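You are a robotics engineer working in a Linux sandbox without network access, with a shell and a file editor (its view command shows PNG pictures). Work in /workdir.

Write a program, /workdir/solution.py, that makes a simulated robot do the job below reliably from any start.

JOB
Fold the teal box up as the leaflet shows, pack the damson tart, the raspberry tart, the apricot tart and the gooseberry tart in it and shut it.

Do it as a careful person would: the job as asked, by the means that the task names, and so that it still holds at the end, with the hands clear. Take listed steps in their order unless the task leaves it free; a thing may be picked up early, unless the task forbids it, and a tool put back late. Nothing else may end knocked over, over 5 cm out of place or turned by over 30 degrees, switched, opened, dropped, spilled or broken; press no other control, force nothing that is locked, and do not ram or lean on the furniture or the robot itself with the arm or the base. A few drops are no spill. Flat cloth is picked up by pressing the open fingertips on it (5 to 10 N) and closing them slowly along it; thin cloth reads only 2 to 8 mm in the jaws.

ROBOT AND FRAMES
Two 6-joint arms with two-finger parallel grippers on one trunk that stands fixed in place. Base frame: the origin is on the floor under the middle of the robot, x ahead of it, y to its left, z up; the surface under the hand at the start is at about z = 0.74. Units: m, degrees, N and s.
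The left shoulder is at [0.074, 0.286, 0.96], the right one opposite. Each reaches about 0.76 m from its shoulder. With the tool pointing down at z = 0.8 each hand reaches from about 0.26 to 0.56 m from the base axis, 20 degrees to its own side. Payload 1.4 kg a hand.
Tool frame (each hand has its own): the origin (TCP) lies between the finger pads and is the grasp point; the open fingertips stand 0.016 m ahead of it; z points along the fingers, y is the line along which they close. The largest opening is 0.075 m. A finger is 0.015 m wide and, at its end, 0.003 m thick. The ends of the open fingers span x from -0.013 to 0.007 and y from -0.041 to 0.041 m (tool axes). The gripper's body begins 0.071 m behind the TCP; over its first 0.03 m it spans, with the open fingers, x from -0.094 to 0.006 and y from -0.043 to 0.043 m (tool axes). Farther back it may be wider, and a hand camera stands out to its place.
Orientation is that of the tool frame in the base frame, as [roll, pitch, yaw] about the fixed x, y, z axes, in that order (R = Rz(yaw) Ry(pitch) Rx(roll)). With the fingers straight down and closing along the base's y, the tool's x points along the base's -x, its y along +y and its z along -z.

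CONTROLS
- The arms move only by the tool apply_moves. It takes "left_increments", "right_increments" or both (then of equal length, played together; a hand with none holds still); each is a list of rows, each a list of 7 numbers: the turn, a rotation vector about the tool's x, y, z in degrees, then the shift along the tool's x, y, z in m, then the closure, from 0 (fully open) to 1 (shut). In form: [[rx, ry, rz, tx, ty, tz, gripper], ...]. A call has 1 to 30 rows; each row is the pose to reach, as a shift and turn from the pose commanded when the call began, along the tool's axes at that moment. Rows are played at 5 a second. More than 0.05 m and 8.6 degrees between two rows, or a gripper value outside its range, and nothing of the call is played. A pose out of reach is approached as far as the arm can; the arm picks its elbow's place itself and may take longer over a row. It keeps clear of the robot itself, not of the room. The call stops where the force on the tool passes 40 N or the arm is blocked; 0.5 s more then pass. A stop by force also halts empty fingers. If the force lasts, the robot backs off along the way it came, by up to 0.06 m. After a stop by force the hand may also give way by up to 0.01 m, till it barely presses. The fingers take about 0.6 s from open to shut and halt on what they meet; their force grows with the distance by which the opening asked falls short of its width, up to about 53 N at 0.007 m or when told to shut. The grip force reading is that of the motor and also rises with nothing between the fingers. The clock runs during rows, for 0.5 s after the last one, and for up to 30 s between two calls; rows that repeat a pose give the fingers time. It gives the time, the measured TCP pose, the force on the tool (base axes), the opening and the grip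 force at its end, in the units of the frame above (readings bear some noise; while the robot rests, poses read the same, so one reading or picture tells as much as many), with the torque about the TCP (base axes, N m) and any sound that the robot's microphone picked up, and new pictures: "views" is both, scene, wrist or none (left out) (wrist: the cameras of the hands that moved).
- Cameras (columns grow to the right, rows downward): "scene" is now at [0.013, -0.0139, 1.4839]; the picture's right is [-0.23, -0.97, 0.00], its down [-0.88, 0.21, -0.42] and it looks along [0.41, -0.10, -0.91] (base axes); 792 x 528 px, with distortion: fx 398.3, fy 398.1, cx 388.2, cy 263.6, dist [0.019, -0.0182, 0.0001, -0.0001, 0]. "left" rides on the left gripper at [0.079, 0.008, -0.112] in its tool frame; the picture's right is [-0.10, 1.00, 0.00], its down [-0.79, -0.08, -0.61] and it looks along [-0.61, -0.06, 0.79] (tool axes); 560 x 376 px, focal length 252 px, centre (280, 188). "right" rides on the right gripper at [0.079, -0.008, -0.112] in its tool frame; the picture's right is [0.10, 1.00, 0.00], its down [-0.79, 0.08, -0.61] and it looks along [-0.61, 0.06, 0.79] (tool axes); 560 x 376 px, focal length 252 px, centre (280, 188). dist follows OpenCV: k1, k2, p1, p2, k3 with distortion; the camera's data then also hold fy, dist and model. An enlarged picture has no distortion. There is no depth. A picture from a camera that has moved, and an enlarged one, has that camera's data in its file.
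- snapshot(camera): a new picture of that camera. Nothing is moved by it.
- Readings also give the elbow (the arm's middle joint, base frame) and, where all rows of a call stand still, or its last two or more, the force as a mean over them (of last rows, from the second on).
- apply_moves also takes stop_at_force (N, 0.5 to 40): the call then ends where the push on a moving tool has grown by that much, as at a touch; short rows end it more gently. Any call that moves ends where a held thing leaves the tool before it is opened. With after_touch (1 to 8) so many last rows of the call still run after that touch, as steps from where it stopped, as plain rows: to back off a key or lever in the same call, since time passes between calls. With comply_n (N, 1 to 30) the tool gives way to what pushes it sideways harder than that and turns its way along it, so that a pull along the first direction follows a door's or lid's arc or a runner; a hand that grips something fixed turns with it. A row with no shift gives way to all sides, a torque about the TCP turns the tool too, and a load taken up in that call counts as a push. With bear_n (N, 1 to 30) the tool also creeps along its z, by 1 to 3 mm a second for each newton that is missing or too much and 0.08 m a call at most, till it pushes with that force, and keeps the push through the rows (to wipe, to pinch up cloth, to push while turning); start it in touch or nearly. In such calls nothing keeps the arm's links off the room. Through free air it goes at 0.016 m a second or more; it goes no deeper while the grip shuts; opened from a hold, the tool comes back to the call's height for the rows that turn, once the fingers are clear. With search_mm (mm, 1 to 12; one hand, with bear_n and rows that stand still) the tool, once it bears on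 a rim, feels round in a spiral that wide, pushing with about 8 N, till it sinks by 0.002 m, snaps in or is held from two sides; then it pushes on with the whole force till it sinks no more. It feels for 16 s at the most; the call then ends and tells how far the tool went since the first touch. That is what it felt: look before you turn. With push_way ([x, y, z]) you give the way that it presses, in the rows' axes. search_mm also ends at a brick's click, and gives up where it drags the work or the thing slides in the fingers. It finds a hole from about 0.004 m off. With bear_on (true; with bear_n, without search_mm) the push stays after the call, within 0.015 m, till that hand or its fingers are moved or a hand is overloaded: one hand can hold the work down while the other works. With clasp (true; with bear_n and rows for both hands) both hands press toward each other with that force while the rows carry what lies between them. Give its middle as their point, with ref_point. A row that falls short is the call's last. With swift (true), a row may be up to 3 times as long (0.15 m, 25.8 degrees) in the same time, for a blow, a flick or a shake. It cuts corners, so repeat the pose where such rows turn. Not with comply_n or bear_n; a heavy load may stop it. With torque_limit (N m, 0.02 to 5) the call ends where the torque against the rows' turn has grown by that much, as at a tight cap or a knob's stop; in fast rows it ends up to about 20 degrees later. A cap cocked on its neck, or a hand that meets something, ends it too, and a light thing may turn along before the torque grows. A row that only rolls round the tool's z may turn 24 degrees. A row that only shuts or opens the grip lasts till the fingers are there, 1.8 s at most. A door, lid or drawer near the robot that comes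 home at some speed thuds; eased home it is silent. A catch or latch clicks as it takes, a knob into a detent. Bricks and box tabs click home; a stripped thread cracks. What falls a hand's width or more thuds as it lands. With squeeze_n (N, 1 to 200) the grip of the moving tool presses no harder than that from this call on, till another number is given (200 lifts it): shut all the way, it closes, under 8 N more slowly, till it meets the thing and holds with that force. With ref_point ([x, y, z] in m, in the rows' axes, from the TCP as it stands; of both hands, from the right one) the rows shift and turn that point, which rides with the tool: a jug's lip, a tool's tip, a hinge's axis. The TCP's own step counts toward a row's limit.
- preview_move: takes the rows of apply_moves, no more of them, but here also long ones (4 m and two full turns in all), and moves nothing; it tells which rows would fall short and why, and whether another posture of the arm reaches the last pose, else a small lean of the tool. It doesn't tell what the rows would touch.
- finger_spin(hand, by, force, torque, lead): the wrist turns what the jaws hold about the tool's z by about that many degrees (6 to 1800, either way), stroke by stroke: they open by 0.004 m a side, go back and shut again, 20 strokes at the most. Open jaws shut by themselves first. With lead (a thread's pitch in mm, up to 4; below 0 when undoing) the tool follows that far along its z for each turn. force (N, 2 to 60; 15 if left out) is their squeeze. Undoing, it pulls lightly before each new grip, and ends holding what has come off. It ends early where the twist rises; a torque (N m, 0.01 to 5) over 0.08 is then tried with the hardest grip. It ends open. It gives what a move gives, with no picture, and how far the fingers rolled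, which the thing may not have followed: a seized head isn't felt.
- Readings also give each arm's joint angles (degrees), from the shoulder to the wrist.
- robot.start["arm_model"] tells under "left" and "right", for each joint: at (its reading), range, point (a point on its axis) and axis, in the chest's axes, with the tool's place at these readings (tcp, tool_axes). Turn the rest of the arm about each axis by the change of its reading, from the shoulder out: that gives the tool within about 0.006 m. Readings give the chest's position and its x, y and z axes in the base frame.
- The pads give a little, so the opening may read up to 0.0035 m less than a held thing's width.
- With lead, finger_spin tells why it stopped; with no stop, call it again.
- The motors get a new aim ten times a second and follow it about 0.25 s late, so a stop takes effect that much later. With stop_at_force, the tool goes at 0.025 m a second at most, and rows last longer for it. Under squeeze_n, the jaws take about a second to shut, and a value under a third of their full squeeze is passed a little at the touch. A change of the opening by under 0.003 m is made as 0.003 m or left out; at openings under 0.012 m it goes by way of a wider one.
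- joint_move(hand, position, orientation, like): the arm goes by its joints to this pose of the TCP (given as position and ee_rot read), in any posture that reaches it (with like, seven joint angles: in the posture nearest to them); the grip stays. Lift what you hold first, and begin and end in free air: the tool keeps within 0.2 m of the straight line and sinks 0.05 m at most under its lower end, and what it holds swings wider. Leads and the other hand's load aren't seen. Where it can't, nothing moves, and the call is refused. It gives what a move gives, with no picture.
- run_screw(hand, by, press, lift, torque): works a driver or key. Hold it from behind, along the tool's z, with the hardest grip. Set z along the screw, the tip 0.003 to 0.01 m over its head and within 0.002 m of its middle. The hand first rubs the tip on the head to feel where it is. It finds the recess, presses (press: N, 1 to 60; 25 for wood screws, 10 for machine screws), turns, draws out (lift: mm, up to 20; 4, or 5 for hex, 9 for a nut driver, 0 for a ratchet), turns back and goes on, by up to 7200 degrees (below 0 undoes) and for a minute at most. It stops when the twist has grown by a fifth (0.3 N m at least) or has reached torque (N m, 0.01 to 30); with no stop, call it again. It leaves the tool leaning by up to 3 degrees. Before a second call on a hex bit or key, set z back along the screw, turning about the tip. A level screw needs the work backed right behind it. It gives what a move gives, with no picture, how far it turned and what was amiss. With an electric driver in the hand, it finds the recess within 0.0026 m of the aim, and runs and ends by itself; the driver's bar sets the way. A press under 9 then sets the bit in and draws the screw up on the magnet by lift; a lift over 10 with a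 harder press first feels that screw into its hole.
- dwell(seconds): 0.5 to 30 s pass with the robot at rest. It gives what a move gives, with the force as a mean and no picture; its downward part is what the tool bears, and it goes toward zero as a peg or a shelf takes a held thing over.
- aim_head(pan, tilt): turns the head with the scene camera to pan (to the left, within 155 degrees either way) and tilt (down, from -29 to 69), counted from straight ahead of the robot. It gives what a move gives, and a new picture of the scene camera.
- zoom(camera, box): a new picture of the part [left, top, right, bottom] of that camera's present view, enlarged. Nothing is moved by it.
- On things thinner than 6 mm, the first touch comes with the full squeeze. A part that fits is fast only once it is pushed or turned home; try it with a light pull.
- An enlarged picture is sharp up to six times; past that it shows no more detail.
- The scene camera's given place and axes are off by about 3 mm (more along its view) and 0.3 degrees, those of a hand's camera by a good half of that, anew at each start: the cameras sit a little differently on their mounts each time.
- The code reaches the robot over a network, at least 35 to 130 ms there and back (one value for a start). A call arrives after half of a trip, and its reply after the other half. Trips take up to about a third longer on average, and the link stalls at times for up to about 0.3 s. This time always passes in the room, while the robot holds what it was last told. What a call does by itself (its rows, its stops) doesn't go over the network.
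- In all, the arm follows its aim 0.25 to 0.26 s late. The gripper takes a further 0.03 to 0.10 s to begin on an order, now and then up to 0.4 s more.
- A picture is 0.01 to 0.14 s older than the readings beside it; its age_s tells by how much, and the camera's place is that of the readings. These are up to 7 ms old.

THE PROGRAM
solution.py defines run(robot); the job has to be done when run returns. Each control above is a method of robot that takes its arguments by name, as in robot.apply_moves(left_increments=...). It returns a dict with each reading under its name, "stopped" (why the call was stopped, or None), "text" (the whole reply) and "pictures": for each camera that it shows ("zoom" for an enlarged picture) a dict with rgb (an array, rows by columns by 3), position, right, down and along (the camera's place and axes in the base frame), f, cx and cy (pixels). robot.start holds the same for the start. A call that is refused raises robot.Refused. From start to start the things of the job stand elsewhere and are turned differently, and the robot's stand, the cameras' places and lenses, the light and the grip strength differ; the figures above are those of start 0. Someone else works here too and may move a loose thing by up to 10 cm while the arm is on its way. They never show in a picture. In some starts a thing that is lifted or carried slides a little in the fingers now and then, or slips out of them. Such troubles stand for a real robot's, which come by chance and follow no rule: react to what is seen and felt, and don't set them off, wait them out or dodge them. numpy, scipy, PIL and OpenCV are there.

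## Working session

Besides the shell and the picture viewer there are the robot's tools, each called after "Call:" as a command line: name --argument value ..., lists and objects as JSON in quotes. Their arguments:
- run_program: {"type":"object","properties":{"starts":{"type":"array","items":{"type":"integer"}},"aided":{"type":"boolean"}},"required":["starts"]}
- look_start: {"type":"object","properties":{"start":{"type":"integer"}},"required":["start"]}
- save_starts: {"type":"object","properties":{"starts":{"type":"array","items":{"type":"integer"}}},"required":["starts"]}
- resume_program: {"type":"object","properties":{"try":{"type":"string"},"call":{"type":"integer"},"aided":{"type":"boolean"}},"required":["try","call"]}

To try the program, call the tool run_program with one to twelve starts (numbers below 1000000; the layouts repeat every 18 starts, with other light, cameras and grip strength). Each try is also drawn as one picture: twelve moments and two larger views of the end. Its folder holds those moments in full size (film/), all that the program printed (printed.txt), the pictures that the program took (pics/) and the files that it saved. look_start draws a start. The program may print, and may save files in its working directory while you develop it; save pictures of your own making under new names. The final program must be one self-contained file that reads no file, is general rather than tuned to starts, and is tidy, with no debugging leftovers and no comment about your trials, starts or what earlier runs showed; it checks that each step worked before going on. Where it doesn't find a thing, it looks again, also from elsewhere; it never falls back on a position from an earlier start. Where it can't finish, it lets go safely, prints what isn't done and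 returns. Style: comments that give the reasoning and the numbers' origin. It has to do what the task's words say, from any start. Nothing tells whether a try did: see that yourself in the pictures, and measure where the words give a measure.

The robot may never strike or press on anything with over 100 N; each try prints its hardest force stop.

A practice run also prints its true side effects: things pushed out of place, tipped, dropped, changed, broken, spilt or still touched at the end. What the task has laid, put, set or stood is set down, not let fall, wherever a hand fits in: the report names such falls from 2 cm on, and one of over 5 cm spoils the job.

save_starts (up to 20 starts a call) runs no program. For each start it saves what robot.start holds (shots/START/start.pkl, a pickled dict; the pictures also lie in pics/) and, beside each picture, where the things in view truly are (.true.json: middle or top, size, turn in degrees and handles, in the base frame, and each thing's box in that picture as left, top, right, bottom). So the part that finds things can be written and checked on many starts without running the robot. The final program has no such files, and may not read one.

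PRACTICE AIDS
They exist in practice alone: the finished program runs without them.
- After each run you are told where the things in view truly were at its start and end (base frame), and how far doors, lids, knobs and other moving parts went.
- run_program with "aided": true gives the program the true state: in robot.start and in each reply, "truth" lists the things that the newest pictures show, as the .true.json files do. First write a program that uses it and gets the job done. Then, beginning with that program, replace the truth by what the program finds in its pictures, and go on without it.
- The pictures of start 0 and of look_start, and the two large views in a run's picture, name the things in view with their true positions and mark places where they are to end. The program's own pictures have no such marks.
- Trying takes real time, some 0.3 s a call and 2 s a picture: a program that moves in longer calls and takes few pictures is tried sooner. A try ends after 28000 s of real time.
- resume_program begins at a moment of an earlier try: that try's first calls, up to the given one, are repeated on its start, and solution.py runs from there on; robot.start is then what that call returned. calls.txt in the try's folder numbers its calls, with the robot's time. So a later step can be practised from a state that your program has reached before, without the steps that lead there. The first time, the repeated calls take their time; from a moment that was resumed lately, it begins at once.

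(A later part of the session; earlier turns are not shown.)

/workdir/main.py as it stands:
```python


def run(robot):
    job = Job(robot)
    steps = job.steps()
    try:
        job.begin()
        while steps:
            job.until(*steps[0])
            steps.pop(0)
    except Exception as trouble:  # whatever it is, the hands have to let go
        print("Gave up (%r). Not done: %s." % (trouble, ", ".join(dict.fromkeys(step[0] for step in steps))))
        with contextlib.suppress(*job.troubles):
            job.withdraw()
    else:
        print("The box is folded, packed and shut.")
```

```bash
cd /workdir; ls; wc -l core.py model.py sight.py paths.py steps.py main.py; cat core.py
```

```text
collect.py
core.py
dev.py
exp.py
exp0.py
exp_lift.py
exp_pinch.py
grip_exp.py
keep
lib0.py
lib1.py
lift_exp.py
log.pkl
main.py
model.py
paths.py
pics
runs
shots
sight.py
solution.py
start0
steps.py
tools
vis.py
   452 core.py
   113 model.py
   447 sight.py
   461 paths.py
   528 steps.py
    16 main.py
  2017 total
"""Fold the teal box as its leaflet shows, pack the four tarts in it and shut it.

The box is modelled as panels on creases, and that model is fitted to the head's pictures after every
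act: it tells where the box lies and whether the act worked. Each arm first learns its own errors from
its camera's views of the flat blank. The hands' paths are laid out in the box's frame, several for each
act; the one with the most room is taken, and the box is slid to a better place where none has enough.
"""

import contextlib
import functools
import itertools
import re

import cv2
import numpy as np
from scipy.optimize import least_squares
from scipy.spatial import cKDTree
from scipy.spatial.distance import cdist
from scipy.spatial.transform import Rotation

# Lengths are in mm, angles in degrees and forces in N, except at the robot's interface.
EX, EY, EZ = np.eye(3)
TABLE = 740.0


class Failed(Exception):
    """A step that could not be brought off."""


def vec(*v):
    return np.array(v, float)


def unit(v):
    return np.asarray(v, float) / np.linalg.norm(v)


def cross(a, b):
    return vec(a[1] * b[2] - a[2] * b[1], a[2] * b[0] - a[0] * b[2], a[0] * b[1] - a[1] * b[0])


def sin(a):
    return np.sin(a * (np.pi / 180))


def cos(a):
    return np.cos(a * (np.pi / 180))


def atan2(y, x):
    return np.degrees(np.arctan2(y, x))


def turn(rotvec):
    return cv2.Rodrigues(np.radians(np.asarray(rotvec, float)))[0]


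def rotvec(R):
    return np.degrees(Rotation.from_matrix(R).as_rotvec())


def axes(z, x):
    """The orientation whose z is as given and whose x is as near to the given one as can be."""
    z = unit(z)
    x = unit(np.asarray(x, float) - z * np.dot(x, z))
    return np.stack([x, cross(z, x), z], 1)


class Frame:
    """A place and an orientation."""

    def __init__(self, p=(0, 0, 0), R=np.eye(3)):
        self.p, self.R = np.array(p, float), R

    def __call__(self, points):
        return np.asarray(points, float) @ self.R.T + self.p

    def __mul__(self, other):
        return Frame(self(other.p), self.R @ other.R)

    def __add__(self, shift):
        return Frame(self.p + shift, self.R)

    def local(self, points):
        return (np.asarray(points, float) - self.p) @ self.R

    def inverse(self):
        return Frame(-self.p @ self.R, self.R.T)

    def toward(self, other, t):
        return Frame(self.p + t * (other.p - self.p), self.R @ turn(t * rotvec(self.R.T @ other.R)))

    @property
    def yaw(self):
        return atan2(self.R[1, 0], self.R[0, 0])


def level(x, y, z, yaw):
    return Frame((x, y, z), turn(yaw * EZ))


def placed(point, R, tool_point):
    """The tool's pose that has orientation R and one of its points at a given place."""
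    return Frame(np.asarray(point, float) - R @ np.asarray(tool_point, float), R)


# ---------------------------------------------------------------- arms

# Link lengths and joint ranges follow from robot.start["arm_model"]. The joints are base yaw,
# shoulder, elbow, wrist pitch, wrist yaw and roll.
UPPER_ARM, FOREARM, ELBOW_BEND, WRIST_LINK = 264.0, 252.3, 13.76, 74.0
WRIST_TO_TCP = vec(44.0, 0, 166.3)
JOINT_LOW, JOINT_HIGH = vec(-148, -88, 2, -88, 2, -118), vec(173, 118, 175, 88, 178, 118)
# N mm a radian, from how far each joint gives under a known push, the links' own flex included.
JOINT_STIFFNESS = vec(160, 250, 250, 21.5, 11.7, 10.8) * 1000
FULL_OPENING = 75.0
TIP = vec(0, 0, 17.5)  # the fingers touch 1.5 mm ahead of where they are seen to end


def fingertip(side, opening):
    """The middle of one finger's end, on the pad's side, in tool axes."""
    return TIP + EY * side * opening / 2


def lowest_corner(pitch):
    """Where the shut fingers touch a level face, with the hand leaning to its camera's side by pitch."""
    return TIP + 5 * np.sign(pitch) * EX


def forward(side, q):
    """The tool's pose at joint angles q, with a point on each joint's axis and that axis."""
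    out = vec(cos(-side * q[0]), sin(-side * q[0]), 0)
    across = cross(EZ, out)

    def rising(angle):
        return cos(angle) * out + sin(angle) * EZ

    foot = vec(60, 300 * side, 960)
    shoulder = foot + 20 * out
    elbow = shoulder + UPPER_ARM * rising(90 - q[1])
    pitch = elbow + FOREARM * rising(90 - q[1] - q[2] + ELBOW_BEND)
    link = rising(90 - q[1] - q[2] - q[3])
    wrist = pitch + WRIST_LINK * link
    z = link * cos(q[4] - 90) + across * side * sin(q[4] - 90)
    x = rising(-q[1] - q[2] - q[3])
    x = x * cos(q[5]) - side * cross(z, x) * sin(q[5])
    R = np.stack([x, cross(z, x), z], 1)
    return (Frame(wrist + R @ WRIST_TO_TCP, R), np.array([foot, shoulder, elbow, pitch, wrist, wrist]),
            np.array([-side * EZ, across, across, across, side * cross(link, across), -side * z]))


def inverse(side, tool):
    """The joint angles (elbow up) for a pose or a stack of poses; nan where the arm is too short or too long."""
    wrist = tool.p - tool.R @ WRIST_TO_TCP - vec(60, 300 * side, 960)
    yaw = atan2(wrist[..., 1], wrist[..., 0])

    def out(v):
        return cos(yaw) * v[..., 0] + sin(yaw) * v[..., 1]

    x, y, z = (tool.R[..., i] for i in range(3))
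    dip = atan2(-z[..., 2], out(z))
    r, h = out(wrist) - WRIST_LINK * cos(dip) - 20, wrist[..., 2] + WRIST_LINK * sin(dip)
    span = np.hypot(r, h)
    span = np.where((span > 50) & (span < UPPER_ARM + FOREARM - 2), span, np.nan)
    upper = atan2(h, r) + np.degrees(np.arccos((UPPER_ARM ** 2 + span ** 2 - FOREARM ** 2) / (2 * UPPER_ARM * span)))
    fore = atan2(h - UPPER_ARM * sin(upper), r - UPPER_ARM * cos(upper))
    aside = np.degrees(np.arcsin(np.clip(cos(yaw) * z[..., 1] - sin(yaw) * z[..., 0], -1, 1)))
    roll = atan2(sin(dip) * out(y) + cos(dip) * y[..., 2], -sin(dip) * out(x) - cos(dip) * x[..., 2])
    return np.stack([-side * yaw, 90 - upper, upper - fore + ELBOW_BEND, dip + fore - ELBOW_BEND,
                     90 + side * aside, -side * roll], -1)


def hand_gap(points, opening):
    """How far points, in tool axes, are from the hand; below zero within it."""
    x, y, z = points[:, 0], np.abs(points[:, 1]), points[:, 2]
    thick = np.interp(z, (-50, -12, 16), (23, 6.8, 2.2))
    flare = np.interp(z, (-54, -42, -26, 16), (-97, -60, -42, -5.5))
    finger = np.max([z - 16, -58 - z, x - 6, 0.73 * (flare - x), opening / 2 - y, y - opening / 2 - thick], 0)
    body = np.max([z + 56, -210 - z, x - 8, -97 - x, y - 45], 0)
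    camera = np.max([z + 103, -140 - z, x - 104, -x, y - 22], 0)
    return np.minimum(np.minimum(finger, body), camera)


def hand_outline(opening):
    """The hand's corners in tool axes, apart from the fingers' ends."""
    fingers = [(x, s * (opening / 2 + thick), z) for s in (1, -1)
               for x, z, thick in ((6, -12, 7), (-30, -12, 7), (6, -50, 23), (-60, -42, 20))]
    body = [(x, s * 45, z) for s in (1, -1) for x, z in ((8, -58), (-97, -54), (8, -200), (-97, -200))]
    camera = [(104, s * 22, z) for s in (1, -1) for z in (-103, -137)]
    return np.array(fingers + body + camera, float)


def hand_skin():
    grid = np.mgrid[-95:104:16.5, -42:43:14, -205:17:17].reshape(3, -1).T
    gap = hand_gap(grid, 0)
    return grid[(gap < 2) & (gap > -14)]


HAND_SKIN, FOREARM_RADIUS = hand_skin(), 40.0


def forearm(side, q):
    """Points along the middle of the forearm and the wrist."""
    joints = forward(side, q)[1]
    return np.vstack([np.linspace(joints[2], joints[3], 7), joints[4]])


def body_gap(points):
    """How far points are from the room that the robot keeps free round its stand and its shoulders."""
    x, y, z = points[:, 0], np.abs(points[:, 1]), points[:, 2]
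    return min(np.max([x - 172, y - 440, z - 878], 0).min(), np.max([x - 128, y - 345, z - 985], 0).min())


class Way:
    """A point of a path: the tool's true pose, the opening, the force that a point of the tool exerts, and
    where the box has been taken by then."""

    def __init__(self, tool, opening=None, force=(0, 0, 0), at=TIP, box=Frame()):
        self.tool, self.opening, self.box = tool, opening, box
        self.force, self.at = np.array(force, float), np.array(at, float)

    def on(self, box):
        """From the box's frame to the robot's."""
        return Way(box * self.tool, self.opening, box.R @ self.force, self.at, box * self.box)

    def toward(self, other, t):
        return Way(self.tool.toward(other.tool, t), self.opening + t * (other.opening - self.opening),
                   self.force + t * (other.force - self.force), self.at + t * (other.at - self.at))


def thinned(ways):
    """A path without the points that all but repeat the one before."""
    kept = ways[-1:]
    for way in ways[-2::-1]:
        change = way.tool.inverse() * kept[0].tool
        if np.linalg.norm(change.p) > 8 or np.linalg.norm(rotvec(change.R)) > 2:
            kept.insert(0, way)
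    return kept


# What the readings don't show. The links bend by so many degrees for each metre of the hand's lever about
# a joint. The rest differs from start to start: the offsets of the six joints, the shift and the lean of the
# arm's foot, and the shift of the tool. All are from the hands' cameras' places over the blank.
SAG = vec(0, 1.5, 0, 7.3, 8.2, 4)
USUAL_ERROR = vec(0, 0, 0, 0, 0, 0, 0, 0, 0, 0, -0.9, 1.3, 0, 0.4)
ERROR_SPREAD = vec(1, 1, 1, 3, 3, 3, 10, 5, 4, 0.3, 0.3, 0.8, 0.8, 0.8)


def torques(side, q, point, force):
    """What a force at a point of the tool takes from each joint."""
    tool, points, directions = forward(side, q)
    return (directions * np.cross(tool(point) - points, force)).sum(1)


def sag(side, q):
    return SAG * torques(side, q, (-30, 0, -110), -EZ) / 1000


class Arm:
    """One arm: what its readings truly mean, and what it has been told last."""

    def __init__(self, name, reply):
        self.name, self.side = name, 1 if name == "left" else -1
        self.mount, self.calibrated, self.parked = None, False, False
        self.correct(USUAL_ERROR)
        self.take(reply)
        self.way = Way(self.tool, self.opening)
        self.settle()

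    def correct(self, error):
        foot, lean = vec(60, 300 * self.side, 960), turn((*error[9:11], 0))
        self.error, self.foot = error, Frame(foot + error[6:9] - lean @ foot, lean)

    def take(self, reply):
        turned = Rotation.from_euler("xyz", reply[self.name + "_ee_rot"], degrees=True).as_matrix()
        self.read = Frame(vec(*reply[self.name + "_position"]) * 1000, turned)
        self.q = np.delete(vec(*reply[self.name + "_joint angles"]), 2)
        fine = inverse(self.side, self.read)  # the pose is given more finely than the angles
        if np.abs(fine - self.q).max() < 3:
            self.q = fine
        self.tool = self.true(self.q)
        self.bulk = self.tool(HAND_SKIN), forearm(self.side, self.q + self.error[:6])
        self.opening = reply[self.name + "_opening"] * 1000
        self.grip = reply[self.name + "_gripper_force"]
        self.force = vec(*reply[self.name + "_force"])

    def settle(self):
        """Go on from where the arm stands, as the robot does after a stop."""
        self.told, self.way = self.read, Way(self.tool, self.way.opening)

    def pose(self, angles):
        """The tool's pose at the true angles of the joints."""
        return self.foot * forward(self.side, angles)[0] * Frame(self.error[11:])

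    def true(self, q):
        """The tool's pose at the angles that are read."""
        return self.pose(q + self.error[:6] + sag(self.side, q + self.error[:6]))

    def joints(self, way):
        """The true angles to aim at. The joints are springs, so a force is got by aiming beyond the pose."""
        angles = inverse(self.side, self.foot.inverse() * (way.tool + way.tool.R @ -self.error[11:]))
        if way.force.any():
            angles = angles + np.degrees(torques(self.side, angles, way.at, way.force) / JOINT_STIFFNESS)
        return angles

    def bulk_at(self, tool):
        """Points on the hand, and along the middle of the forearm."""
        return tool(HAND_SKIN), forearm(self.side, self.joints(Way(tool)))

    def order(self, way):
        """The pose to tell the robot."""
        angles = self.joints(way)
        if np.isnan(angles).any():
            raise Failed("a pose is out of the %s arm's reach" % self.name)
        return forward(self.side, angles - sag(self.side, angles) - self.error[:6])[0]

    def margin(self, way):
        """The room, in degrees, to a joint's stop or to the straight elbow."""
        q = self.joints(way) - self.error[:6]
        room = np.minimum(np.minimum(q - JOINT_LOW, JOINT_HIGH - q).min(-1), (q[..., 2] - ELBOW_BEND - 12) / 2)
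        return np.where(np.isnan(room), -90.0, room)

    def rows(self, ways, step):
        """The path cut into rows of at most step mm; a repeated way is a row that stands still."""
        rows, last = [], self.way
        for way in ways:
            way = Way(way.tool, last.opening if way.opening is None else way.opening, way.force, way.at)
            a, b = self.order(last), self.order(way)
            # Three mm count as a degree; the robot takes 8.6 degrees a row at the most.
            count = max(np.linalg.norm(b.p - a.p) / step, np.linalg.norm(rotvec(a.R.T @ b.R)) / min(7, step / 3), 1)
            count = int(np.ceil(count - 1e-6))
            rows += [last.toward(way, (i + 1) / count) for i in range(count)]
            last = way
        return rows

    def tell(self, ways):
        """One row for each way, as the robot takes them."""
        start, rows = self.told.inverse(), []
        for self.way, self.told in [(way, self.order(way)) for way in ways]:
            change, closure = start * self.told, np.clip(1 - self.way.opening / FULL_OPENING, 0, 1)
            rows.append([float(v) for v in (*rotvec(change.R), *change.p / 1000, closure)])
        return {self.name + "_increments": rows}


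class Rig:
    """The robot, moved along paths of true poses."""

    def __init__(self, robot):
        self.robot, self.reply = robot, robot.start
        self.left, self.right = Arm("left", robot.start), Arm("right", robot.start)
        self.clicks = 0

    def take(self, reply):
        self.reply = reply
        self.left.take(reply)
        self.right.take(reply)
        self.clicks += reply["text"].lower().count("click")

    def move(self, arm, ways, step=25, holding=False, **options):
        """Play a path at step mm a row (a fifth of a second). Tells why it stopped, if it met something."""
        rows = arm.rows(ways, step)
        while rows:
            self.take(self.robot.apply_moves(**arm.tell(rows[:30]), views="none", **options))
            stop, played = self.reply["stopped"], 30
            if stop:
                played = int(row[1]) if (row := re.search(r"row (\d+)", stop)) else 1
                arm.way = rows[:played][-1]
                arm.settle()
                if "left the tool" not in stop:
                    return stop
                if holding:  # else it was only card that sprang off the fingers, and the path goes on
                    raise Failed("the %s hand lost its hold" % arm.name)
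            rows = rows[played:]
        return None

    def together(self, left, right):
        """Play two paths at once, a way of each to a row."""
        self.take(self.robot.apply_moves(**self.left.tell(left), **self.right.tell(right), views="none"))
        if self.reply["stopped"]:
            self.left.settle()
            self.right.settle()
            raise Failed("the hands met something")

    def sync(self, arm):
        """Rows count from the pose that the robot was told last; only a move by the joints names it outright."""
        told = arm.order(arm.way)
        angles = Rotation.from_matrix(told.R).as_euler("xyz", degrees=True)
        self.take(self.robot.joint_move(hand=arm.name, position=(told.p / 1000).tolist(), orientation=angles.tolist(),
                                        like=np.insert(arm.q, 2, 0).tolist()))
        arm.told = told

    def zoom(self, camera, low, high):
        return self.robot.zoom(camera=camera, box=[int(round(v)) for v in (*low, *high)])["pictures"]["zoom"]

    def wait(self, seconds):
        self.take(self.robot.dwell(seconds=seconds))

    def jaws(self, arm, opening, rows=3, **options):
        way = Way(arm.way.tool, opening, arm.way.force, arm.way.at)
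        return self.move(arm, [way] * rows, **options)

    def clearance(self, arm, tool, opening, points, other=None):
        """The room between an arm at a pose and the table, the robot itself, some points and the other arm's bulk."""
        skin, limb = other or (self.right if arm is self.left else self.left).bulk
        mine = forearm(arm.side, arm.joints(Way(tool)))
        corners = tool(hand_outline(opening))
        room = min(corners[:, 2].min() - TABLE, body_gap(corners), body_gap(mine) - FOREARM_RADIUS + 10)
        for things, radius in ((points, 0), (skin, 12), (limb, FOREARM_RADIUS)):
            if len(things):
                room = min(room, hand_gap(tool.local(things), opening).min() - radius,
                           cdist(mine, things).min() - radius - FOREARM_RADIUS)
        return room

    def travel(self, arm, tool, opening, points):
        """Up, across by the joints and down to a pose, just so high that the table and the points are missed."""
        def raised(pose, height):
            """Straight up as far as the wrist allows, and the rest with the shoulder."""
            for rise in np.arange(height, -1, -10):
                if rise < 10 or arm.margin(Way(pose + rise * EZ)) > 2:
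                    q = arm.joints(Way(pose + rise * EZ))
                    return [arm.joints(Way(pose)), q, q - vec(0, (height - rise) / 5, 0, 0, 0, 0)]

        def line(a, b):
            count = int(np.abs((b - a) * vec(1.5, 1.5, 1.5, 1, 1, 1)).max() / 4) + 1
            return [arm.pose(a + t * (b - a)) for t in np.arange(1, count + 1) / count]

        def room(poses, openings):
            return min(self.clearance(arm, pose, wide, points) for pose in poses for wide in openings)

        start, before = arm.way.tool, arm.way.opening
        if np.isnan(arm.joints(Way(start)) + arm.joints(Way(tool))).any():
            raise Failed("a pose is out of the %s arm's reach" % arm.name)
        paths = []
        for height in (40, 70, 100, 140, 180, 230, 280, 340):
            up, down = (raised(pose, max(TABLE + height - pose(TIP)[2], 0)) for pose in (start, tool))
            rising, across = line(*up[:2]) + line(*up[1:]), line(up[2], down[2])
            sinking = line(down[2], down[1]) + line(down[1], down[0])
            # The ends may be as close to things as they have to be; between them the hand keeps 20 mm off.
            spare = min(room(rising, [before]) - min(room([start], [before]) - 2, 8),
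                        room(sinking, [opening]) - min(room([tool], [opening]) - 2, 8),
                        room(across, [FULL_OPENING]) - 20, min(pose(TIP)[2] for pose in across) - TABLE - 35)
            paths.append((spare, [Way(pose, before) for pose in rising] + [Way(pose, opening) for pose in across + sinking]))
            if spare >= 0:
                break
        spare, ways = max(paths, key=lambda path: path[0])
        if spare < -12:
            raise Failed("the %s arm finds no free way" % arm.name)
        if self.move(arm, thinned(ways), step=40):
            raise Failed("the %s arm met something on its way" % arm.name)
        astray = arm.told.inverse() * arm.read
        if np.linalg.norm(astray.p) > 8 or np.linalg.norm(rotvec(astray.R)) > 3:
            self.sync(arm)
```

```bash
cd /workdir; cat steps.py | head -420
```

```text
# ---------------------------------------------------------------- the job

# Where the box best lies for each part of the job, as (x, y, yaw): from charts of the arms' reach.
WALLS, WINGS, PACKING = [(360, 240, 10)], [(310, 400, -25), (500, 150, 40)], [(420, 140, 15)]
DETOURS = sorted(itertools.product(range(-90, 91, 10), range(-120, 201, 20), range(-40, 41, 5)),
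                 key=lambda detour: np.linalg.norm(vec(*detour) / (15, 30, 8)))
PARKED = vec(-72, 10, 80, 75, 90, 0)  # out to the side, where the head sees past the arm
GAZES = ((10, 60), (30, 56), (-15, 56))
SIGN_HEIGHT = 290.0
LOCKED = {"sideL": 89.0, "sideR": 89.0, "fearL": 90.0, "fearR": 90.0, "front": 90.0, "top": 86.0, "inner": 93.0}
LID_GUESSES = [{"back": back, "lid": lid, "flap": 70 if back + lid < 168 else 90}
               for back in (50, *range(26, 91, 8)) for lid in (50, *range(-2, 95, 3))]


def along(outline, spacing):
    return np.vstack([np.linspace(a, b, int(np.linalg.norm(b - a) / spacing) + 2) for a, b in zip(outline, np.roll(outline, -1, 0))])


def depth_in(outline, place):
    return cv2.pointPolygonTest(np.float32(outline[:, :2]), tuple(map(float, place[:2])), True)


def onward(arm, ways):
    """A path from that point on at which the hand is."""
    return ways[np.argmin([np.linalg.norm(difference(way.tool, arm.tool)) for way in ways]):]


def merit(plans):
    return min(plan.merit for plan in plans) if plans else -np.inf


class Job:
    def __init__(self, robot):
        self.rig, self.troubles = Rig(robot), (Failed, robot.Refused)
        self.left, self.right, self.head = self.rig.left, self.rig.right, Head(self.rig)
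        self.box, self.angles, self.guesses = None, dict.fromkeys(PANELS, 0.0), []
        self.table, self.boards, self.signs, self.tarts = None, [], [], {}
        self.map, self.things, self.pressed = None, np.zeros((0, 3)), False
        self.rolls = {name: itertools.cycle((0, 0.9, -0.7, 1.7)) for name in PANELS}

    # ------------------------------------------------------------ looking

    def look(self):
        """Find the box, its panels' angles and what stands round it anew, with the arms out of the way."""
        self.park(self.left)
        self.park(self.right)
        for attempt, gaze in enumerate(GAZES[:1] + GAZES):
            self.head.aim(gaze)
            wide = self.head.view()
            self.map = TableMap(wide)
            # The box is sought in the shape that it should have, and in that of the first guess at another.
            shapes = [{**self.angles, **guess} for guess in [{}] + self.guesses[:1]]
            if all(found := [self.map.find_box(shape, None if attempt else self.box) for shape in shapes]):
                view = self.head.view(np.vstack([self.map.teal_patch(), found[0](card_points(self.angles))]))
                view.whole = wide
                score, box, angles = max((sight_box(view, box, self.angles, self.guesses) for box in (self.box, *found) if box),
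                                         key=lambda seen: seen[0])
                if score > (0.55 if attempt else 0.75):  # a right fit finds nine tenths of the borders, a wrong one a third
                    self.box, self.angles, self.guesses = box, {**angles, **(LOCKED if angles["front"] > 80 else {})}, []
                    self.table, boards, self.signs = self.map.survey(box, angles, self.table)
                    # A shadow beside the board would add to it, so its outline is kept while all of that is still dark.
                    self.boards = [next((old for old in self.boards if min(depth_in(new, point) for point in old) > -9), new)
                                   for new in boards]
                    self.tarts = {name: place for name in FILLINGS if (place := self.find_tart(wide, name)) is not None}
                    return self.take_stock()
            self.guesses = self.guesses or [{name: a} for name in PANELS if self.angles[name] > 5 for a in range(0, 121, 4)]
        raise Failed("the box is not to be seen")

    def find_tart(self, view, name, near=None):
        """A tart's place, in the box, on the board or on the table; None if the picture doesn't show it."""
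        place = vec(430, 0, TABLE + BOARD) if near is None else near
        for reach, cell in ((480, 2.0) if near is None else (30, 1.0), (12, 0.7)):
            place, score = find_tart(view, name, place, reach, cell, self.table)
            inside = np.abs(self.box.local(place)[:2]).max() < SIDE_CREASE
            # One whose middle is off the board by less than its radius leans on the board's edge.
            over = max((depth_in(board, place) for board in self.boards), default=-np.inf)
            place[2] = TABLE + (CARD if inside else np.interp(over, (-26, -16, 4), (0, BOARD / 2, BOARD)))
        return place if score > 0.35 else None  # a tart scores 0.55 or more, anything else about 0.2

    def hand_picture(self, arm):
        self.rig.wait(0.5)  # the picture is older than the readings
        return self.rig.zoom(arm.name, (0, 0), self.rig.robot.start["pictures"][arm.name]["rgb"].shape[1::-1])

    def hand_view(self, arm):
        picture = self.hand_picture(arm)
        return View(picture, arm.tool * arm.mount)

    def seek(self, name):
        """Look from several sides, with the hands' cameras, for a tart that the head doesn't see."""
        for arm in (self.right, self.left):
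            for tool in self.viewpoints(arm, 5):
                if name not in self.tarts:
                    self.go(arm, Way(tool, FULL_OPENING))
                    if (place := self.find_tart(self.hand_view(arm), name)) is not None:
                        self.tarts[name] = place
            self.park(arm)
        if name not in self.tarts:
            raise Failed("the %s tart is not to be seen" % name)

    def box_moved(self):
        return TableMap(self.head.view(self.box(card_points(self.angles)), 60)).astray(self.box, self.angles, self.map) > 500

    def take_stock(self):
        """Points on all that stands round the box. A sign is taken for a wall on its foot, though it leans back."""
        things = [TART_SKIN + place for name, place in self.tarts.items() if not self.is_packed(name)]
        things += [along(board, 8) + BOARD * EZ for board in self.boards]
        things += [along(sign, 20) + height * EZ for sign in self.signs for height in np.arange(0, SIGN_HEIGHT, 20)]
        things = np.vstack(things + [np.zeros((0, 3))])
        self.things = things[things[:, 0] < 760]

    def is_packed(self, name):
        """Whether a tart stands in one quarter of the box, clear of where the wings and the flap will come down."""
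        return name in self.tarts and np.abs(self.box.local(self.tarts[name]) - SPOTS).max(1).min() < 12

    def expect(self, **angles):
        """Note the angle at which a panel should come to rest. The next look searches all others as well."""
        self.angles.update(angles)
        self.guesses = [{name: a} for name in angles for a in range(0, 125, 2)]

    def viewpoints(self, arm, count):
        """Poses from which a hand sees the blank, chosen to tell the most about the arm's errors."""
        random, points, found = np.random.default_rng(0), self.obstacles(), []
        for _ in range(4000):
            # The camera sees best 22 degrees off the tool's axis, just past the fingertips.
            target, distance = self.box((0, random.uniform(-90, 150), 0)), random.uniform(230, 400)
            R = turn((*random.normal(0, 28, 2), 0)) @ turn(random.uniform(-120, 120) * EZ) @ axes(-EZ, -EX)
            tool = placed(target, R, vec(79, 0, -112) + distance * vec(-0.37, 0, 0.93))
            if (len(found) < 250 and R[2, 0] * 0.37 - R[2, 2] * 0.93 > 0.6 and tool(TIP)[2] > TABLE + 70
                    and arm.margin(Way(tool)) > 6 and self.rig.clearance(arm, tool, FULL_OPENING, points) > 50):
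                q = arm.joints(Way(tool))
                # A turn of each joint, and a shift of the foot, move the tool so.
                slopes = np.c_[np.stack([difference(arm.pose(q + change), tool) for change in np.eye(6)], 1), np.eye(6, 3)]
                slopes /= VIEW_NOISE[:, None] * (distance / 250) ** 2
                found.append((q, slopes.T @ slopes))
        certainty, chosen = np.diag(ERROR_SPREAD[:9] ** -2.0), []
        while found and len(chosen) < count:
            q, gain = found.pop(int(np.argmax([np.linalg.slogdet(certainty + gain)[1] for _, gain in found])))
            certainty = certainty + gain
            chosen.append(q)
        tour = [arm.q]
        while chosen:
            tour.append(chosen.pop(int(np.argmin([np.abs(q - tour[-1]).max() for q in chosen]))))
        return [arm.pose(q) for q in tour[1:]]

    def calibrate(self, arm):
        """Learn where a hand truly is, from its own camera's views of the flat blank."""
        box, shots = self.box, []
        for tool in self.viewpoints(arm, 12):
            self.go(arm, Way(tool, FULL_OPENING))
            picture = self.hand_picture(arm)
            shots.append((arm.q, picture))
        self.look()
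        if len(shots) < 8 or np.abs(difference(self.box, box)).max() > 2:
            raise Failed("the blank was moved meanwhile")
        arm.calibrated = fit_arm(arm, shots, box) >= 0.7 * len(shots)
        if not arm.calibrated:
            arm.correct(USUAL_ERROR)
        arm.take(self.rig.reply)
        arm.settle()
        self.rig.sync(arm)

    # ------------------------------------------------------------ getting about

    def obstacles(self):
        return np.vstack([self.things, self.box(card_points(self.angles))]) if self.box else self.things

    def go(self, arm, way):
        arm.parked = False
        self.rig.travel(arm, way.tool, way.opening, self.obstacles())

    def park(self, arm):
        if not arm.parked:
            self.go(arm, Way(arm.pose(PARKED), arm.way.opening))
            self.rig.sync(arm)
            arm.parked = True

    def approach(self, plan):
        """Go to where a path begins, and see that nobody has moved the box meanwhile. Gives the arm and the other legs."""
        self.go(plan.arm, plan.legs[0][0])
        if self.box_moved():
            raise Failed("the box has been moved")
        return plan.arm, *plan.legs[1:]

    def reach(self, arm, ways, **options):
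        """A leg on which the hand should meet nothing hard."""
        if self.rig.move(arm, ways, **options):
            raise Failed("the %s hand met something" % arm.name)

    def withdraw(self):
        """Ease off, let go and draw each hand back along its fingers."""
        for arm in (self.right, self.left):
            if arm.tool(TIP)[2] < TABLE + 200 and not arm.parked:
                tool, opening = arm.tool, min(arm.opening + 16, FULL_OPENING)
                self.rig.move(arm, [Way(tool)])
                self.rig.jaws(arm, opening)
                self.rig.move(arm, [way for back in (20, 45) if arm.margin(way := backed_off(Way(tool, opening), back)) > -1], step=12)

    def attempt(self, what, act, *details):
        """Whether an act ran its course. If not, the hands are drawn back."""
        try:
            act(*details)
            return True
        except self.troubles as trouble:
            print("%s: %s" % (what, trouble))
            with contextlib.suppress(*self.troubles):
                self.withdraw()
            return False

    def until(self, what, done, act, *details, tries=12):
        """Act until a new look shows the thing done."""
        for _ in range(tries):
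            if done():
                return
            self.attempt(what, act, *details)
            if not any(self.attempt(what, self.look) for _ in range(3)):
                raise Failed(what)
        if not done():
            raise Failed(what)

    # ------------------------------------------------------------ placing the box

    def choose(self, box, lots, least):
        """The best plan from a lot of paths, for the box at a place, or from each of two lots for two hands at once."""
        def plans(lot, *other):
            return lot.plans(self.rig, box, self.things, least, *other)

        alone, best = list(itertools.islice(plans(lots[-1]), 1)), []
        if len(lots) == 1 or not alone:
            return alone
        for first in plans(lots[0]):
            if merit([first] + alone) <= merit(best):
                break
            if second := next(plans(lots[1], first.arm.bulk_at(first.legs[-1][-1].tool)), None):
                best = max(best, [first, second], key=merit)
        return best

    def footing(self, box):
        """How well the table bears the base, and the lid once its turn has come, where the head sees them."""
        borne = [(x, y, 0) for x in (-75, 75) for y in (-75, FLAP_CREASE if self.angles["bearL"] > 60 else 75)]
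        return box(borne)[:, 0].min() - max(self.table[0][0], STAND - 5)

    def free_room(self):
        """A function that tells how far the box at a place, with its lid laid down, is from all else."""
        card = card_points({**self.angles, "back": 0, "lid": 0})
        things = cKDTree(np.vstack([self.things[:, :2], (9000, 0)]))
        return lambda box: things.query(box(card)[:, :2], distance_upper_bound=50)[0].min()

    def place_for(self, stations, lots):
        """The best of the free places near some stations from which the paths can be followed, and its merit.

        Without stations, it is a place at half the arms' reach where the box is turned as it is now.
        """
        room, best = self.free_room(), (-np.inf, None, -np.inf)
        for station in stations or [(410, max(self.box.p[1], 180), self.box.yaw)]:
            count = 0
            for detour in (detour for detour in DETOURS if stations or not detour[2]):
                if count >= (5 if best[2] > 2.5 else 25) or best[0] > 4.5:
                    break
                x, y, yaw = vec(*station) + detour
                box = level(x, y, TABLE, yaw)
                if self.footing(box) > 5 and room(box) > 15 and (plans := self.choose(box, lots, 3)):
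                    found = merit(plans) - np.linalg.norm(vec(*detour) / (40, 80, 20)), box, merit(plans)
                    best, count = max(best, found, key=lambda entry: entry[0]), count + 1
        return best[1:]

    def arrange(self, stations, *lots, content=5.0):
        """Plans for some lots of paths. The box stays where it is, unless it would lie much better near a station.

        It is slid by a wall. Until one stands up within reach, it is dragged under a fingertip, which can't turn it.
        """
        flat = max(self.angles["sideL"], self.angles["sideR"]) < 12
        grips = [hauling, carrying] if self.angles["front"] > 80 else [carrying]
        for shifts in range(4):
            here = self.footing(self.box) > -15 and self.choose(self.box, lots, 1)
            if merit(here) >= content - 3 * (shifts + flat):
                return here
            goal, there = self.place_for(None if flat else stations, lots)
            if merit(here) >= there - 2 - 2 * shifts or here and np.abs(difference(goal, self.box) * (1, 1, 1, 3, 3, 3)).max() < 7:
                break
            if flat or not any(self.shift(goal, paths, self.handle) for paths in grips):
                if not flat:
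                    goal = self.angles["front"] < 80 and self.place_for(None, [carrying(self.angles, [Frame()])])[0]
                if not (goal and np.linalg.norm(goal.p - self.box.p) > 12 and self.shift(goal, dragging, self.drag)):
                    break
            self.look()
        if here := self.choose(self.box, lots, 0):
            return here
        raise Failed("there is no place where the hands can get at the box")

    def shift(self, goal, paths, slide):
        """Slide the box toward a place, round what is in the way, as far as one grip reaches. Tells whether it could."""
        room, middle = self.free_room(), self.box.toward(goal, 0.5)
        routes = [[a.toward(b, t) for a, b in ((self.box, via), (via, goal)) for t in np.linspace(0.2, 1, 5)]
                  for via in (middle, Frame(self.box.p, goal.R), Frame(goal.p, self.box.R), middle + 50 * EY, middle + -40 * EX)]
        for count in (10, 7, 5, 3):
            for route in sorted(routes, key=lambda route: -min(*map(room, route), 12)):
                poses = [self.box.inverse() * pose for pose in [self.box] + route[:count]]
                if (min(map(room, route[:count])) > min(room(self.box), 6) - 2
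                        and (plans := self.choose(self.box, [paths(self.angles, poses)], 1))):
                    if self.angles["front"] < 80:
                        self.guesses = [{name: a} for name in ("sideL", "sideR") for a in range(0, 125, 2)]
                    slide(*plans)
                    self.box = route[count - 1]
                    return True
        return False

    def drag(self, plan):
        arm, slide, away = self.approach(plan)
        self.reach(arm, slide[:1], step=8, squeeze_n=15)
        self.rig.move(arm, slide[1:], step=12)
        self.rig.move(arm, away)

    def handle(self, plan, seconds=0, squeeze=30):
        """Grip the card, go out along a path, stay there while the crease takes a set, come back and let go."""
        arm, around, out, back, away = self.approach(plan)
        self.reach(arm, around, step=10, squeeze_n=squeeze)
        self.rig.jaws(arm, 0, rows=1)
        self.rig.move(arm, out[:1], step=4, holding=True)  # the jaws are slow to follow a panel that turns in them
        if self.rig.move(arm, out[1:], step=18, holding=True):
            back = onward(arm, back)
        elif seconds:
            self.rig.wait(seconds)
        self.rig.move(arm, back, holding=True)
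        self.rig.jaws(arm, away[0].opening, rows=2)
        self.rig.move(arm, away)

    # ------------------------------------------------------------ folding

    def pinch(self, name):
        plan, = self.arrange(WALLS, pinching(name, self.angles))
        rig, (arm, press, touch, stroke, release, away) = self.rig, self.approach(plan)
        self.expect(**{name: 16.0})
        # Both fingers bear only within a degree of roll, so each new try has another. Far out, the arm's links bend.
        roll, deeper = next(self.rolls[name]) + 0.6 * name.endswith("R"), 0.0

        def amended(way, opening=None):
            R = way.tool.R @ turn(-roll * np.sign(way.at[1]) * EX)
            return Way(placed(way.tool(way.at) - deeper * EZ, R, way.at), way.opening if opening is None else opening, way.force, way.at)

        # Close to the robot the arm is stiff, so that a small error in height takes much of the press.
        for tries in (3, 2, 1, 0):
            stop = rig.move(arm, map(amended, press), step=5, squeeze_n=17)
            if not tries or not stop and arm.force[2] > 24:
                break
            rig.move(arm, [amended(press[0]), plan.legs[0][0]], step=5)
            deeper += -0.7 if stop else 1.0
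        rig.move(arm, [amended(touch[0])] * 2, step=8)
        rig.jaws(arm, 0, rows=1)
        rig.move(arm, [amended(way, 0) for way in stroke + stroke[-1:]])
        arm.way.opening = stroke[-1].opening
        rig.move(arm, release * 2, step=10)
        rig.move(arm, away, step=15)

    def bend(self, name, stations, steadied=False):
        """Bend a panel; the right hand may steady the box meanwhile, where the table alone would let it turn."""
        lots = [pressing(self.angles, 6, "right"), bending(name, self.angles, 0)] if steadied else [bending(name, self.angles)]
        plans = self.arrange(stations, *lots, content=5 if self.angles["sideL"] > 35 else -3)
        if steadied:
            self.press(plans[0])
        try:
            self.handle(plans[-1], 7)
        finally:
            self.expect(**{name: 82.0})
        if steadied:
            self.ease_off(plans[0])

    def press(self, plan):
        arm, down = self.approach(plan)
        self.rig.move(arm, down + down[-1:], step=6, squeeze_n=15)
        if arm.tool(TIP)[2] < TABLE + WALL - 5:
            raise Failed("the fingers slid off the wall")

    def ease_off(self, plan):
        self.rig.move(plan.arm, plan.legs[1][1::-1] + plan.legs[0], step=8)

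    def raise_side(self, name):
        if self.angles[name] < 13:
            self.pinch(name)
        else:
            self.bend(name, WALLS)

    def roll_front(self):
        holder, roller = self.arrange(WALLS, holding(self.angles), rolling(self.angles))
        rig, (left, around, tipped, upright) = self.rig, self.approach(holder)
        self.reach(left, around, step=10, squeeze_n=30)
        rig.jaws(left, 0, rows=1)
        rig.move(left, upright + tipped, step=8)
        right, (hover, under, roll, rock, up, seat, away) = roller.arm, roller.legs
        self.go(right, hover[0])
        self.reach(right, under, step=10, squeeze_n=30)
        before = {name: self.angles[name] for name in LOCKED}
        # Unless the tabs hold it, the wall springs back to 70 degrees or less.
        self.guesses = [{**before, "front": front, "top": 0.58 * curl, "inner": 0.42 * curl}
                        for front in (52, *range(0, 73, 4)) for curl in (100, *range(0, 121, 10))] + [LOCKED]
        self.angles.update(LOCKED)
        rig.move(left, upright, step=8)
        for way in roll:
            rig.move(right, [way], step=10)
        for squeeze in (40, 53, 53):
            rig.move(right, rock, step=10, squeeze_n=squeeze)
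            if right.opening < 11.5:  # the finished wall is 9.6 mm thick
                rig.jaws(right, up[0].opening)
                rig.move(right, up * 2, step=8)
                rig.jaws(right, 0, squeeze_n=30)
                rig.move(right, seat, step=10, squeeze_n=10)  # the pads slide on the front wall, and take the inner one along
                break
        rig.jaws(right, right.opening + 7)
        rig.move(right, away)
        rig.move(left, [Way(upright[0].tool, 0)])
        rig.jaws(left, 30)
        rig.move(left, [Way(upright[0].tool + 45 * EZ)])

    def lock_front(self):
        """Roll the front wall over the ears; once it stays there, press its tabs home. If they don't click, they missed the slots."""
        self.pressed = self.angles["front"] > 80 and not self.pressed
        if not self.pressed:
            return self.roll_front()
        plan, = self.arrange(WALLS, pressing(self.angles, 28, "left"), content=0)
```

```bash
cd /workdir; sed -n 420,530p steps.py; cat main.py
```

```text
        plan, = self.arrange(WALLS, pressing(self.angles, 28, "left"), content=0)
        self.press(plan)
        self.ease_off(plan)

    def raise_back(self):
        plan, = self.arrange(WALLS, tipping(self.angles))
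        try:
            self.handle(plan, 7, squeeze=40)
        finally:
            self.expect(back=32.0)

    # ------------------------------------------------------------ packing and shutting

    def pack(self):
        """Carry the first tart that isn't in its place yet."""
        rig, waiting = self.rig, [name for name in FILLINGS if not self.is_packed(name)]
        if waiting[0] not in self.tarts:
            self.seek(waiting[0])
        places = [self.tarts[name] for name in waiting if name in self.tarts]
        packed = [self.box.local(place) for name, place in self.tarts.items() if name not in waiting]
        plan, = self.arrange(PACKING, Packing(places, packed, self.angles), content=-2)
        arm, (hover, down, toward, over, put, away) = plan.arm, plan.legs
        self.go(arm, hover[0])
        place = self.find_tart(self.hand_view(arm), waiting[0], places[0])
        if place is None or np.linalg.norm(place - places[0]) > 12:
            raise Failed("the %s tart has been moved" % waiting[0])
        pick = Way(down[0].tool + (place - places[0]))
        self.reach(arm, [pick] * 2, step=10, squeeze_n=4)
        rig.move(arm, [Way(pick.tool, Packing.TIGHT + more) for more in (18, 12, 8, 4, 0, 0, 0)])
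        if arm.opening + 1.2 * arm.grip < Packing.TIGHT + 3.5:
            raise Failed("the %s tart isn't between the fingers" % waiting[0])
        if rig.move(arm, toward, holding=True) or self.box_moved() or rig.move(arm, over, holding=True):
            rig.move(arm, onward(arm, (toward + over)[::-1]), holding=True)
            put, away = [pick], hover
        rig.move(arm, put * 2, step=8, holding=True)
        rig.jaws(arm, away[0].opening)
        rig.move(arm, away, step=12)

    def shut(self):
        """Bring the lid down, and hold it there while its creases take a set."""
        if self.angles["back"] + self.angles["lid"] > 168:  # the flap is in already
            closer, = self.arrange(PACKING, pressing(self.angles, 6, "left", 0), content=0)
            self.press(closer)
            away = closer.legs[1][0], closer.legs[0][0]
        else:
            tucker, closer = self.arrange(PACKING, tucking(self.angles), closing(self.angles), content=2)
            self.tuck(tucker, closer)
            away = closer.legs[-1]
        self.angles, self.guesses = {**self.angles, "back": 87.5, "lid": 92.0, "flap": 90.0}, LID_GUESSES
        self.rig.wait(12)
        self.rig.move(closer.arm, away[:1], step=3)
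        self.rig.move(closer.arm, away[1:])

    def tuck(self, tucker, closer):
        rig, (right, down, out, inward, off) = self.rig, self.approach(tucker)
        self.reach(right, down + down[-1:], step=8, squeeze_n=8)
        left, (hover, over, lower, home, _) = closer.arm, closer.legs
        self.go(left, hover[0])
        self.guesses = LID_GUESSES

        def check():
            """The finger comes to rest within 2 mm of its aim, unless card stands on card, which mustn't be forced."""
            if left.tool(left.way.at)[2] > left.way.tool(left.way.at)[2] + 4.5:
                rig.move(right, [backed_off(right.way, 40)])
                rig.move(left, over[:-6:-1], step=12)
                raise Failed("the lid caught on a wall")

        rig.move(left, over, step=12)
        rig.move(right, out, step=15)
        rig.move(left, lower[:1] * 2, step=8)
        check()
        rig.move(right, inward[:1], step=8)
        rig.together(lower, inward)
        check()
        rig.move(right, off, step=10)
        rig.move(left, home, step=4)
        check()

    # ------------------------------------------------------------ the leaflet's steps

    def steps(self):
        """Each as (what is to be done, whether it is, how, details)."""
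        def stands(name, least):
            return lambda: self.angles[name] > least

        steps = [("learning the %s arm" % arm.name, lambda arm=arm: arm.calibrated, self.calibrate, arm) for arm in (self.left, self.right)]
        steps += [("raising the sides", stands(name, 72), self.raise_side, name) for name in ("sideL", "sideR")]
        steps += [("turning the front ears in", stands(name, 74), self.bend, name, WALLS) for name in ("fearL", "fearR")]
        steps += [("rolling the front wall over", lambda: self.pressed and self.rig.clicks and self.angles["front"] > 80, self.lock_front)]
        steps += [("turning the back ears in", stands(name, 76), self.bend, name, WALLS, True) for name in ("bearR", "bearL")]
        steps += [("loosening the wings", stands(name, 12), self.pinch, name) for name in ("wingL", "wingR")]
        steps += [("raising the back wall", stands("back", 24), self.raise_back)]
        steps += [("folding the wings and the flap", stands(name, least), self.bend, name, station)
                  for name, least, station in (("wingR", 81, WINGS), ("wingL", 81, WINGS), ("flap", 60, PACKING))]
        steps += [("packing the %s tart" % name, lambda count=count: all(map(self.is_packed, list(FILLINGS)[:count])), self.pack)
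                  for count, name in enumerate(FILLINGS, 1)]
        return steps + [("shutting the lid", lambda: self.angles["back"] + self.angles["lid"] > 177.5 and not any(map(self.is_packed, FILLINGS)),
                         self.shut)]

    def begin(self):
        """Find the flat blank, and set the head's camera right by it."""
        self.park(self.left)
        self.park(self.right)
        for gaze in GAZES[:1] + GAZES:
            self.head.aim(gaze)
            self.box = self.head.level()
            if self.box:
                return self.look()
        raise Failed("the blank is not to be seen")


def run(robot):
    job = Job(robot)
    steps = job.steps()
    try:
        job.begin()
        while steps:
            job.until(*steps[0])
            steps.pop(0)
    except Exception as trouble:  # whatever it is, the hands have to let go
        print("Gave up (%r). Not done: %s." % (trouble, ", ".join(dict.fromkeys(step[0] for step in steps))))
        with contextlib.suppress(*job.troubles):
            job.withdraw()
    else:
        print("The box is folded, packed and shut.")
```

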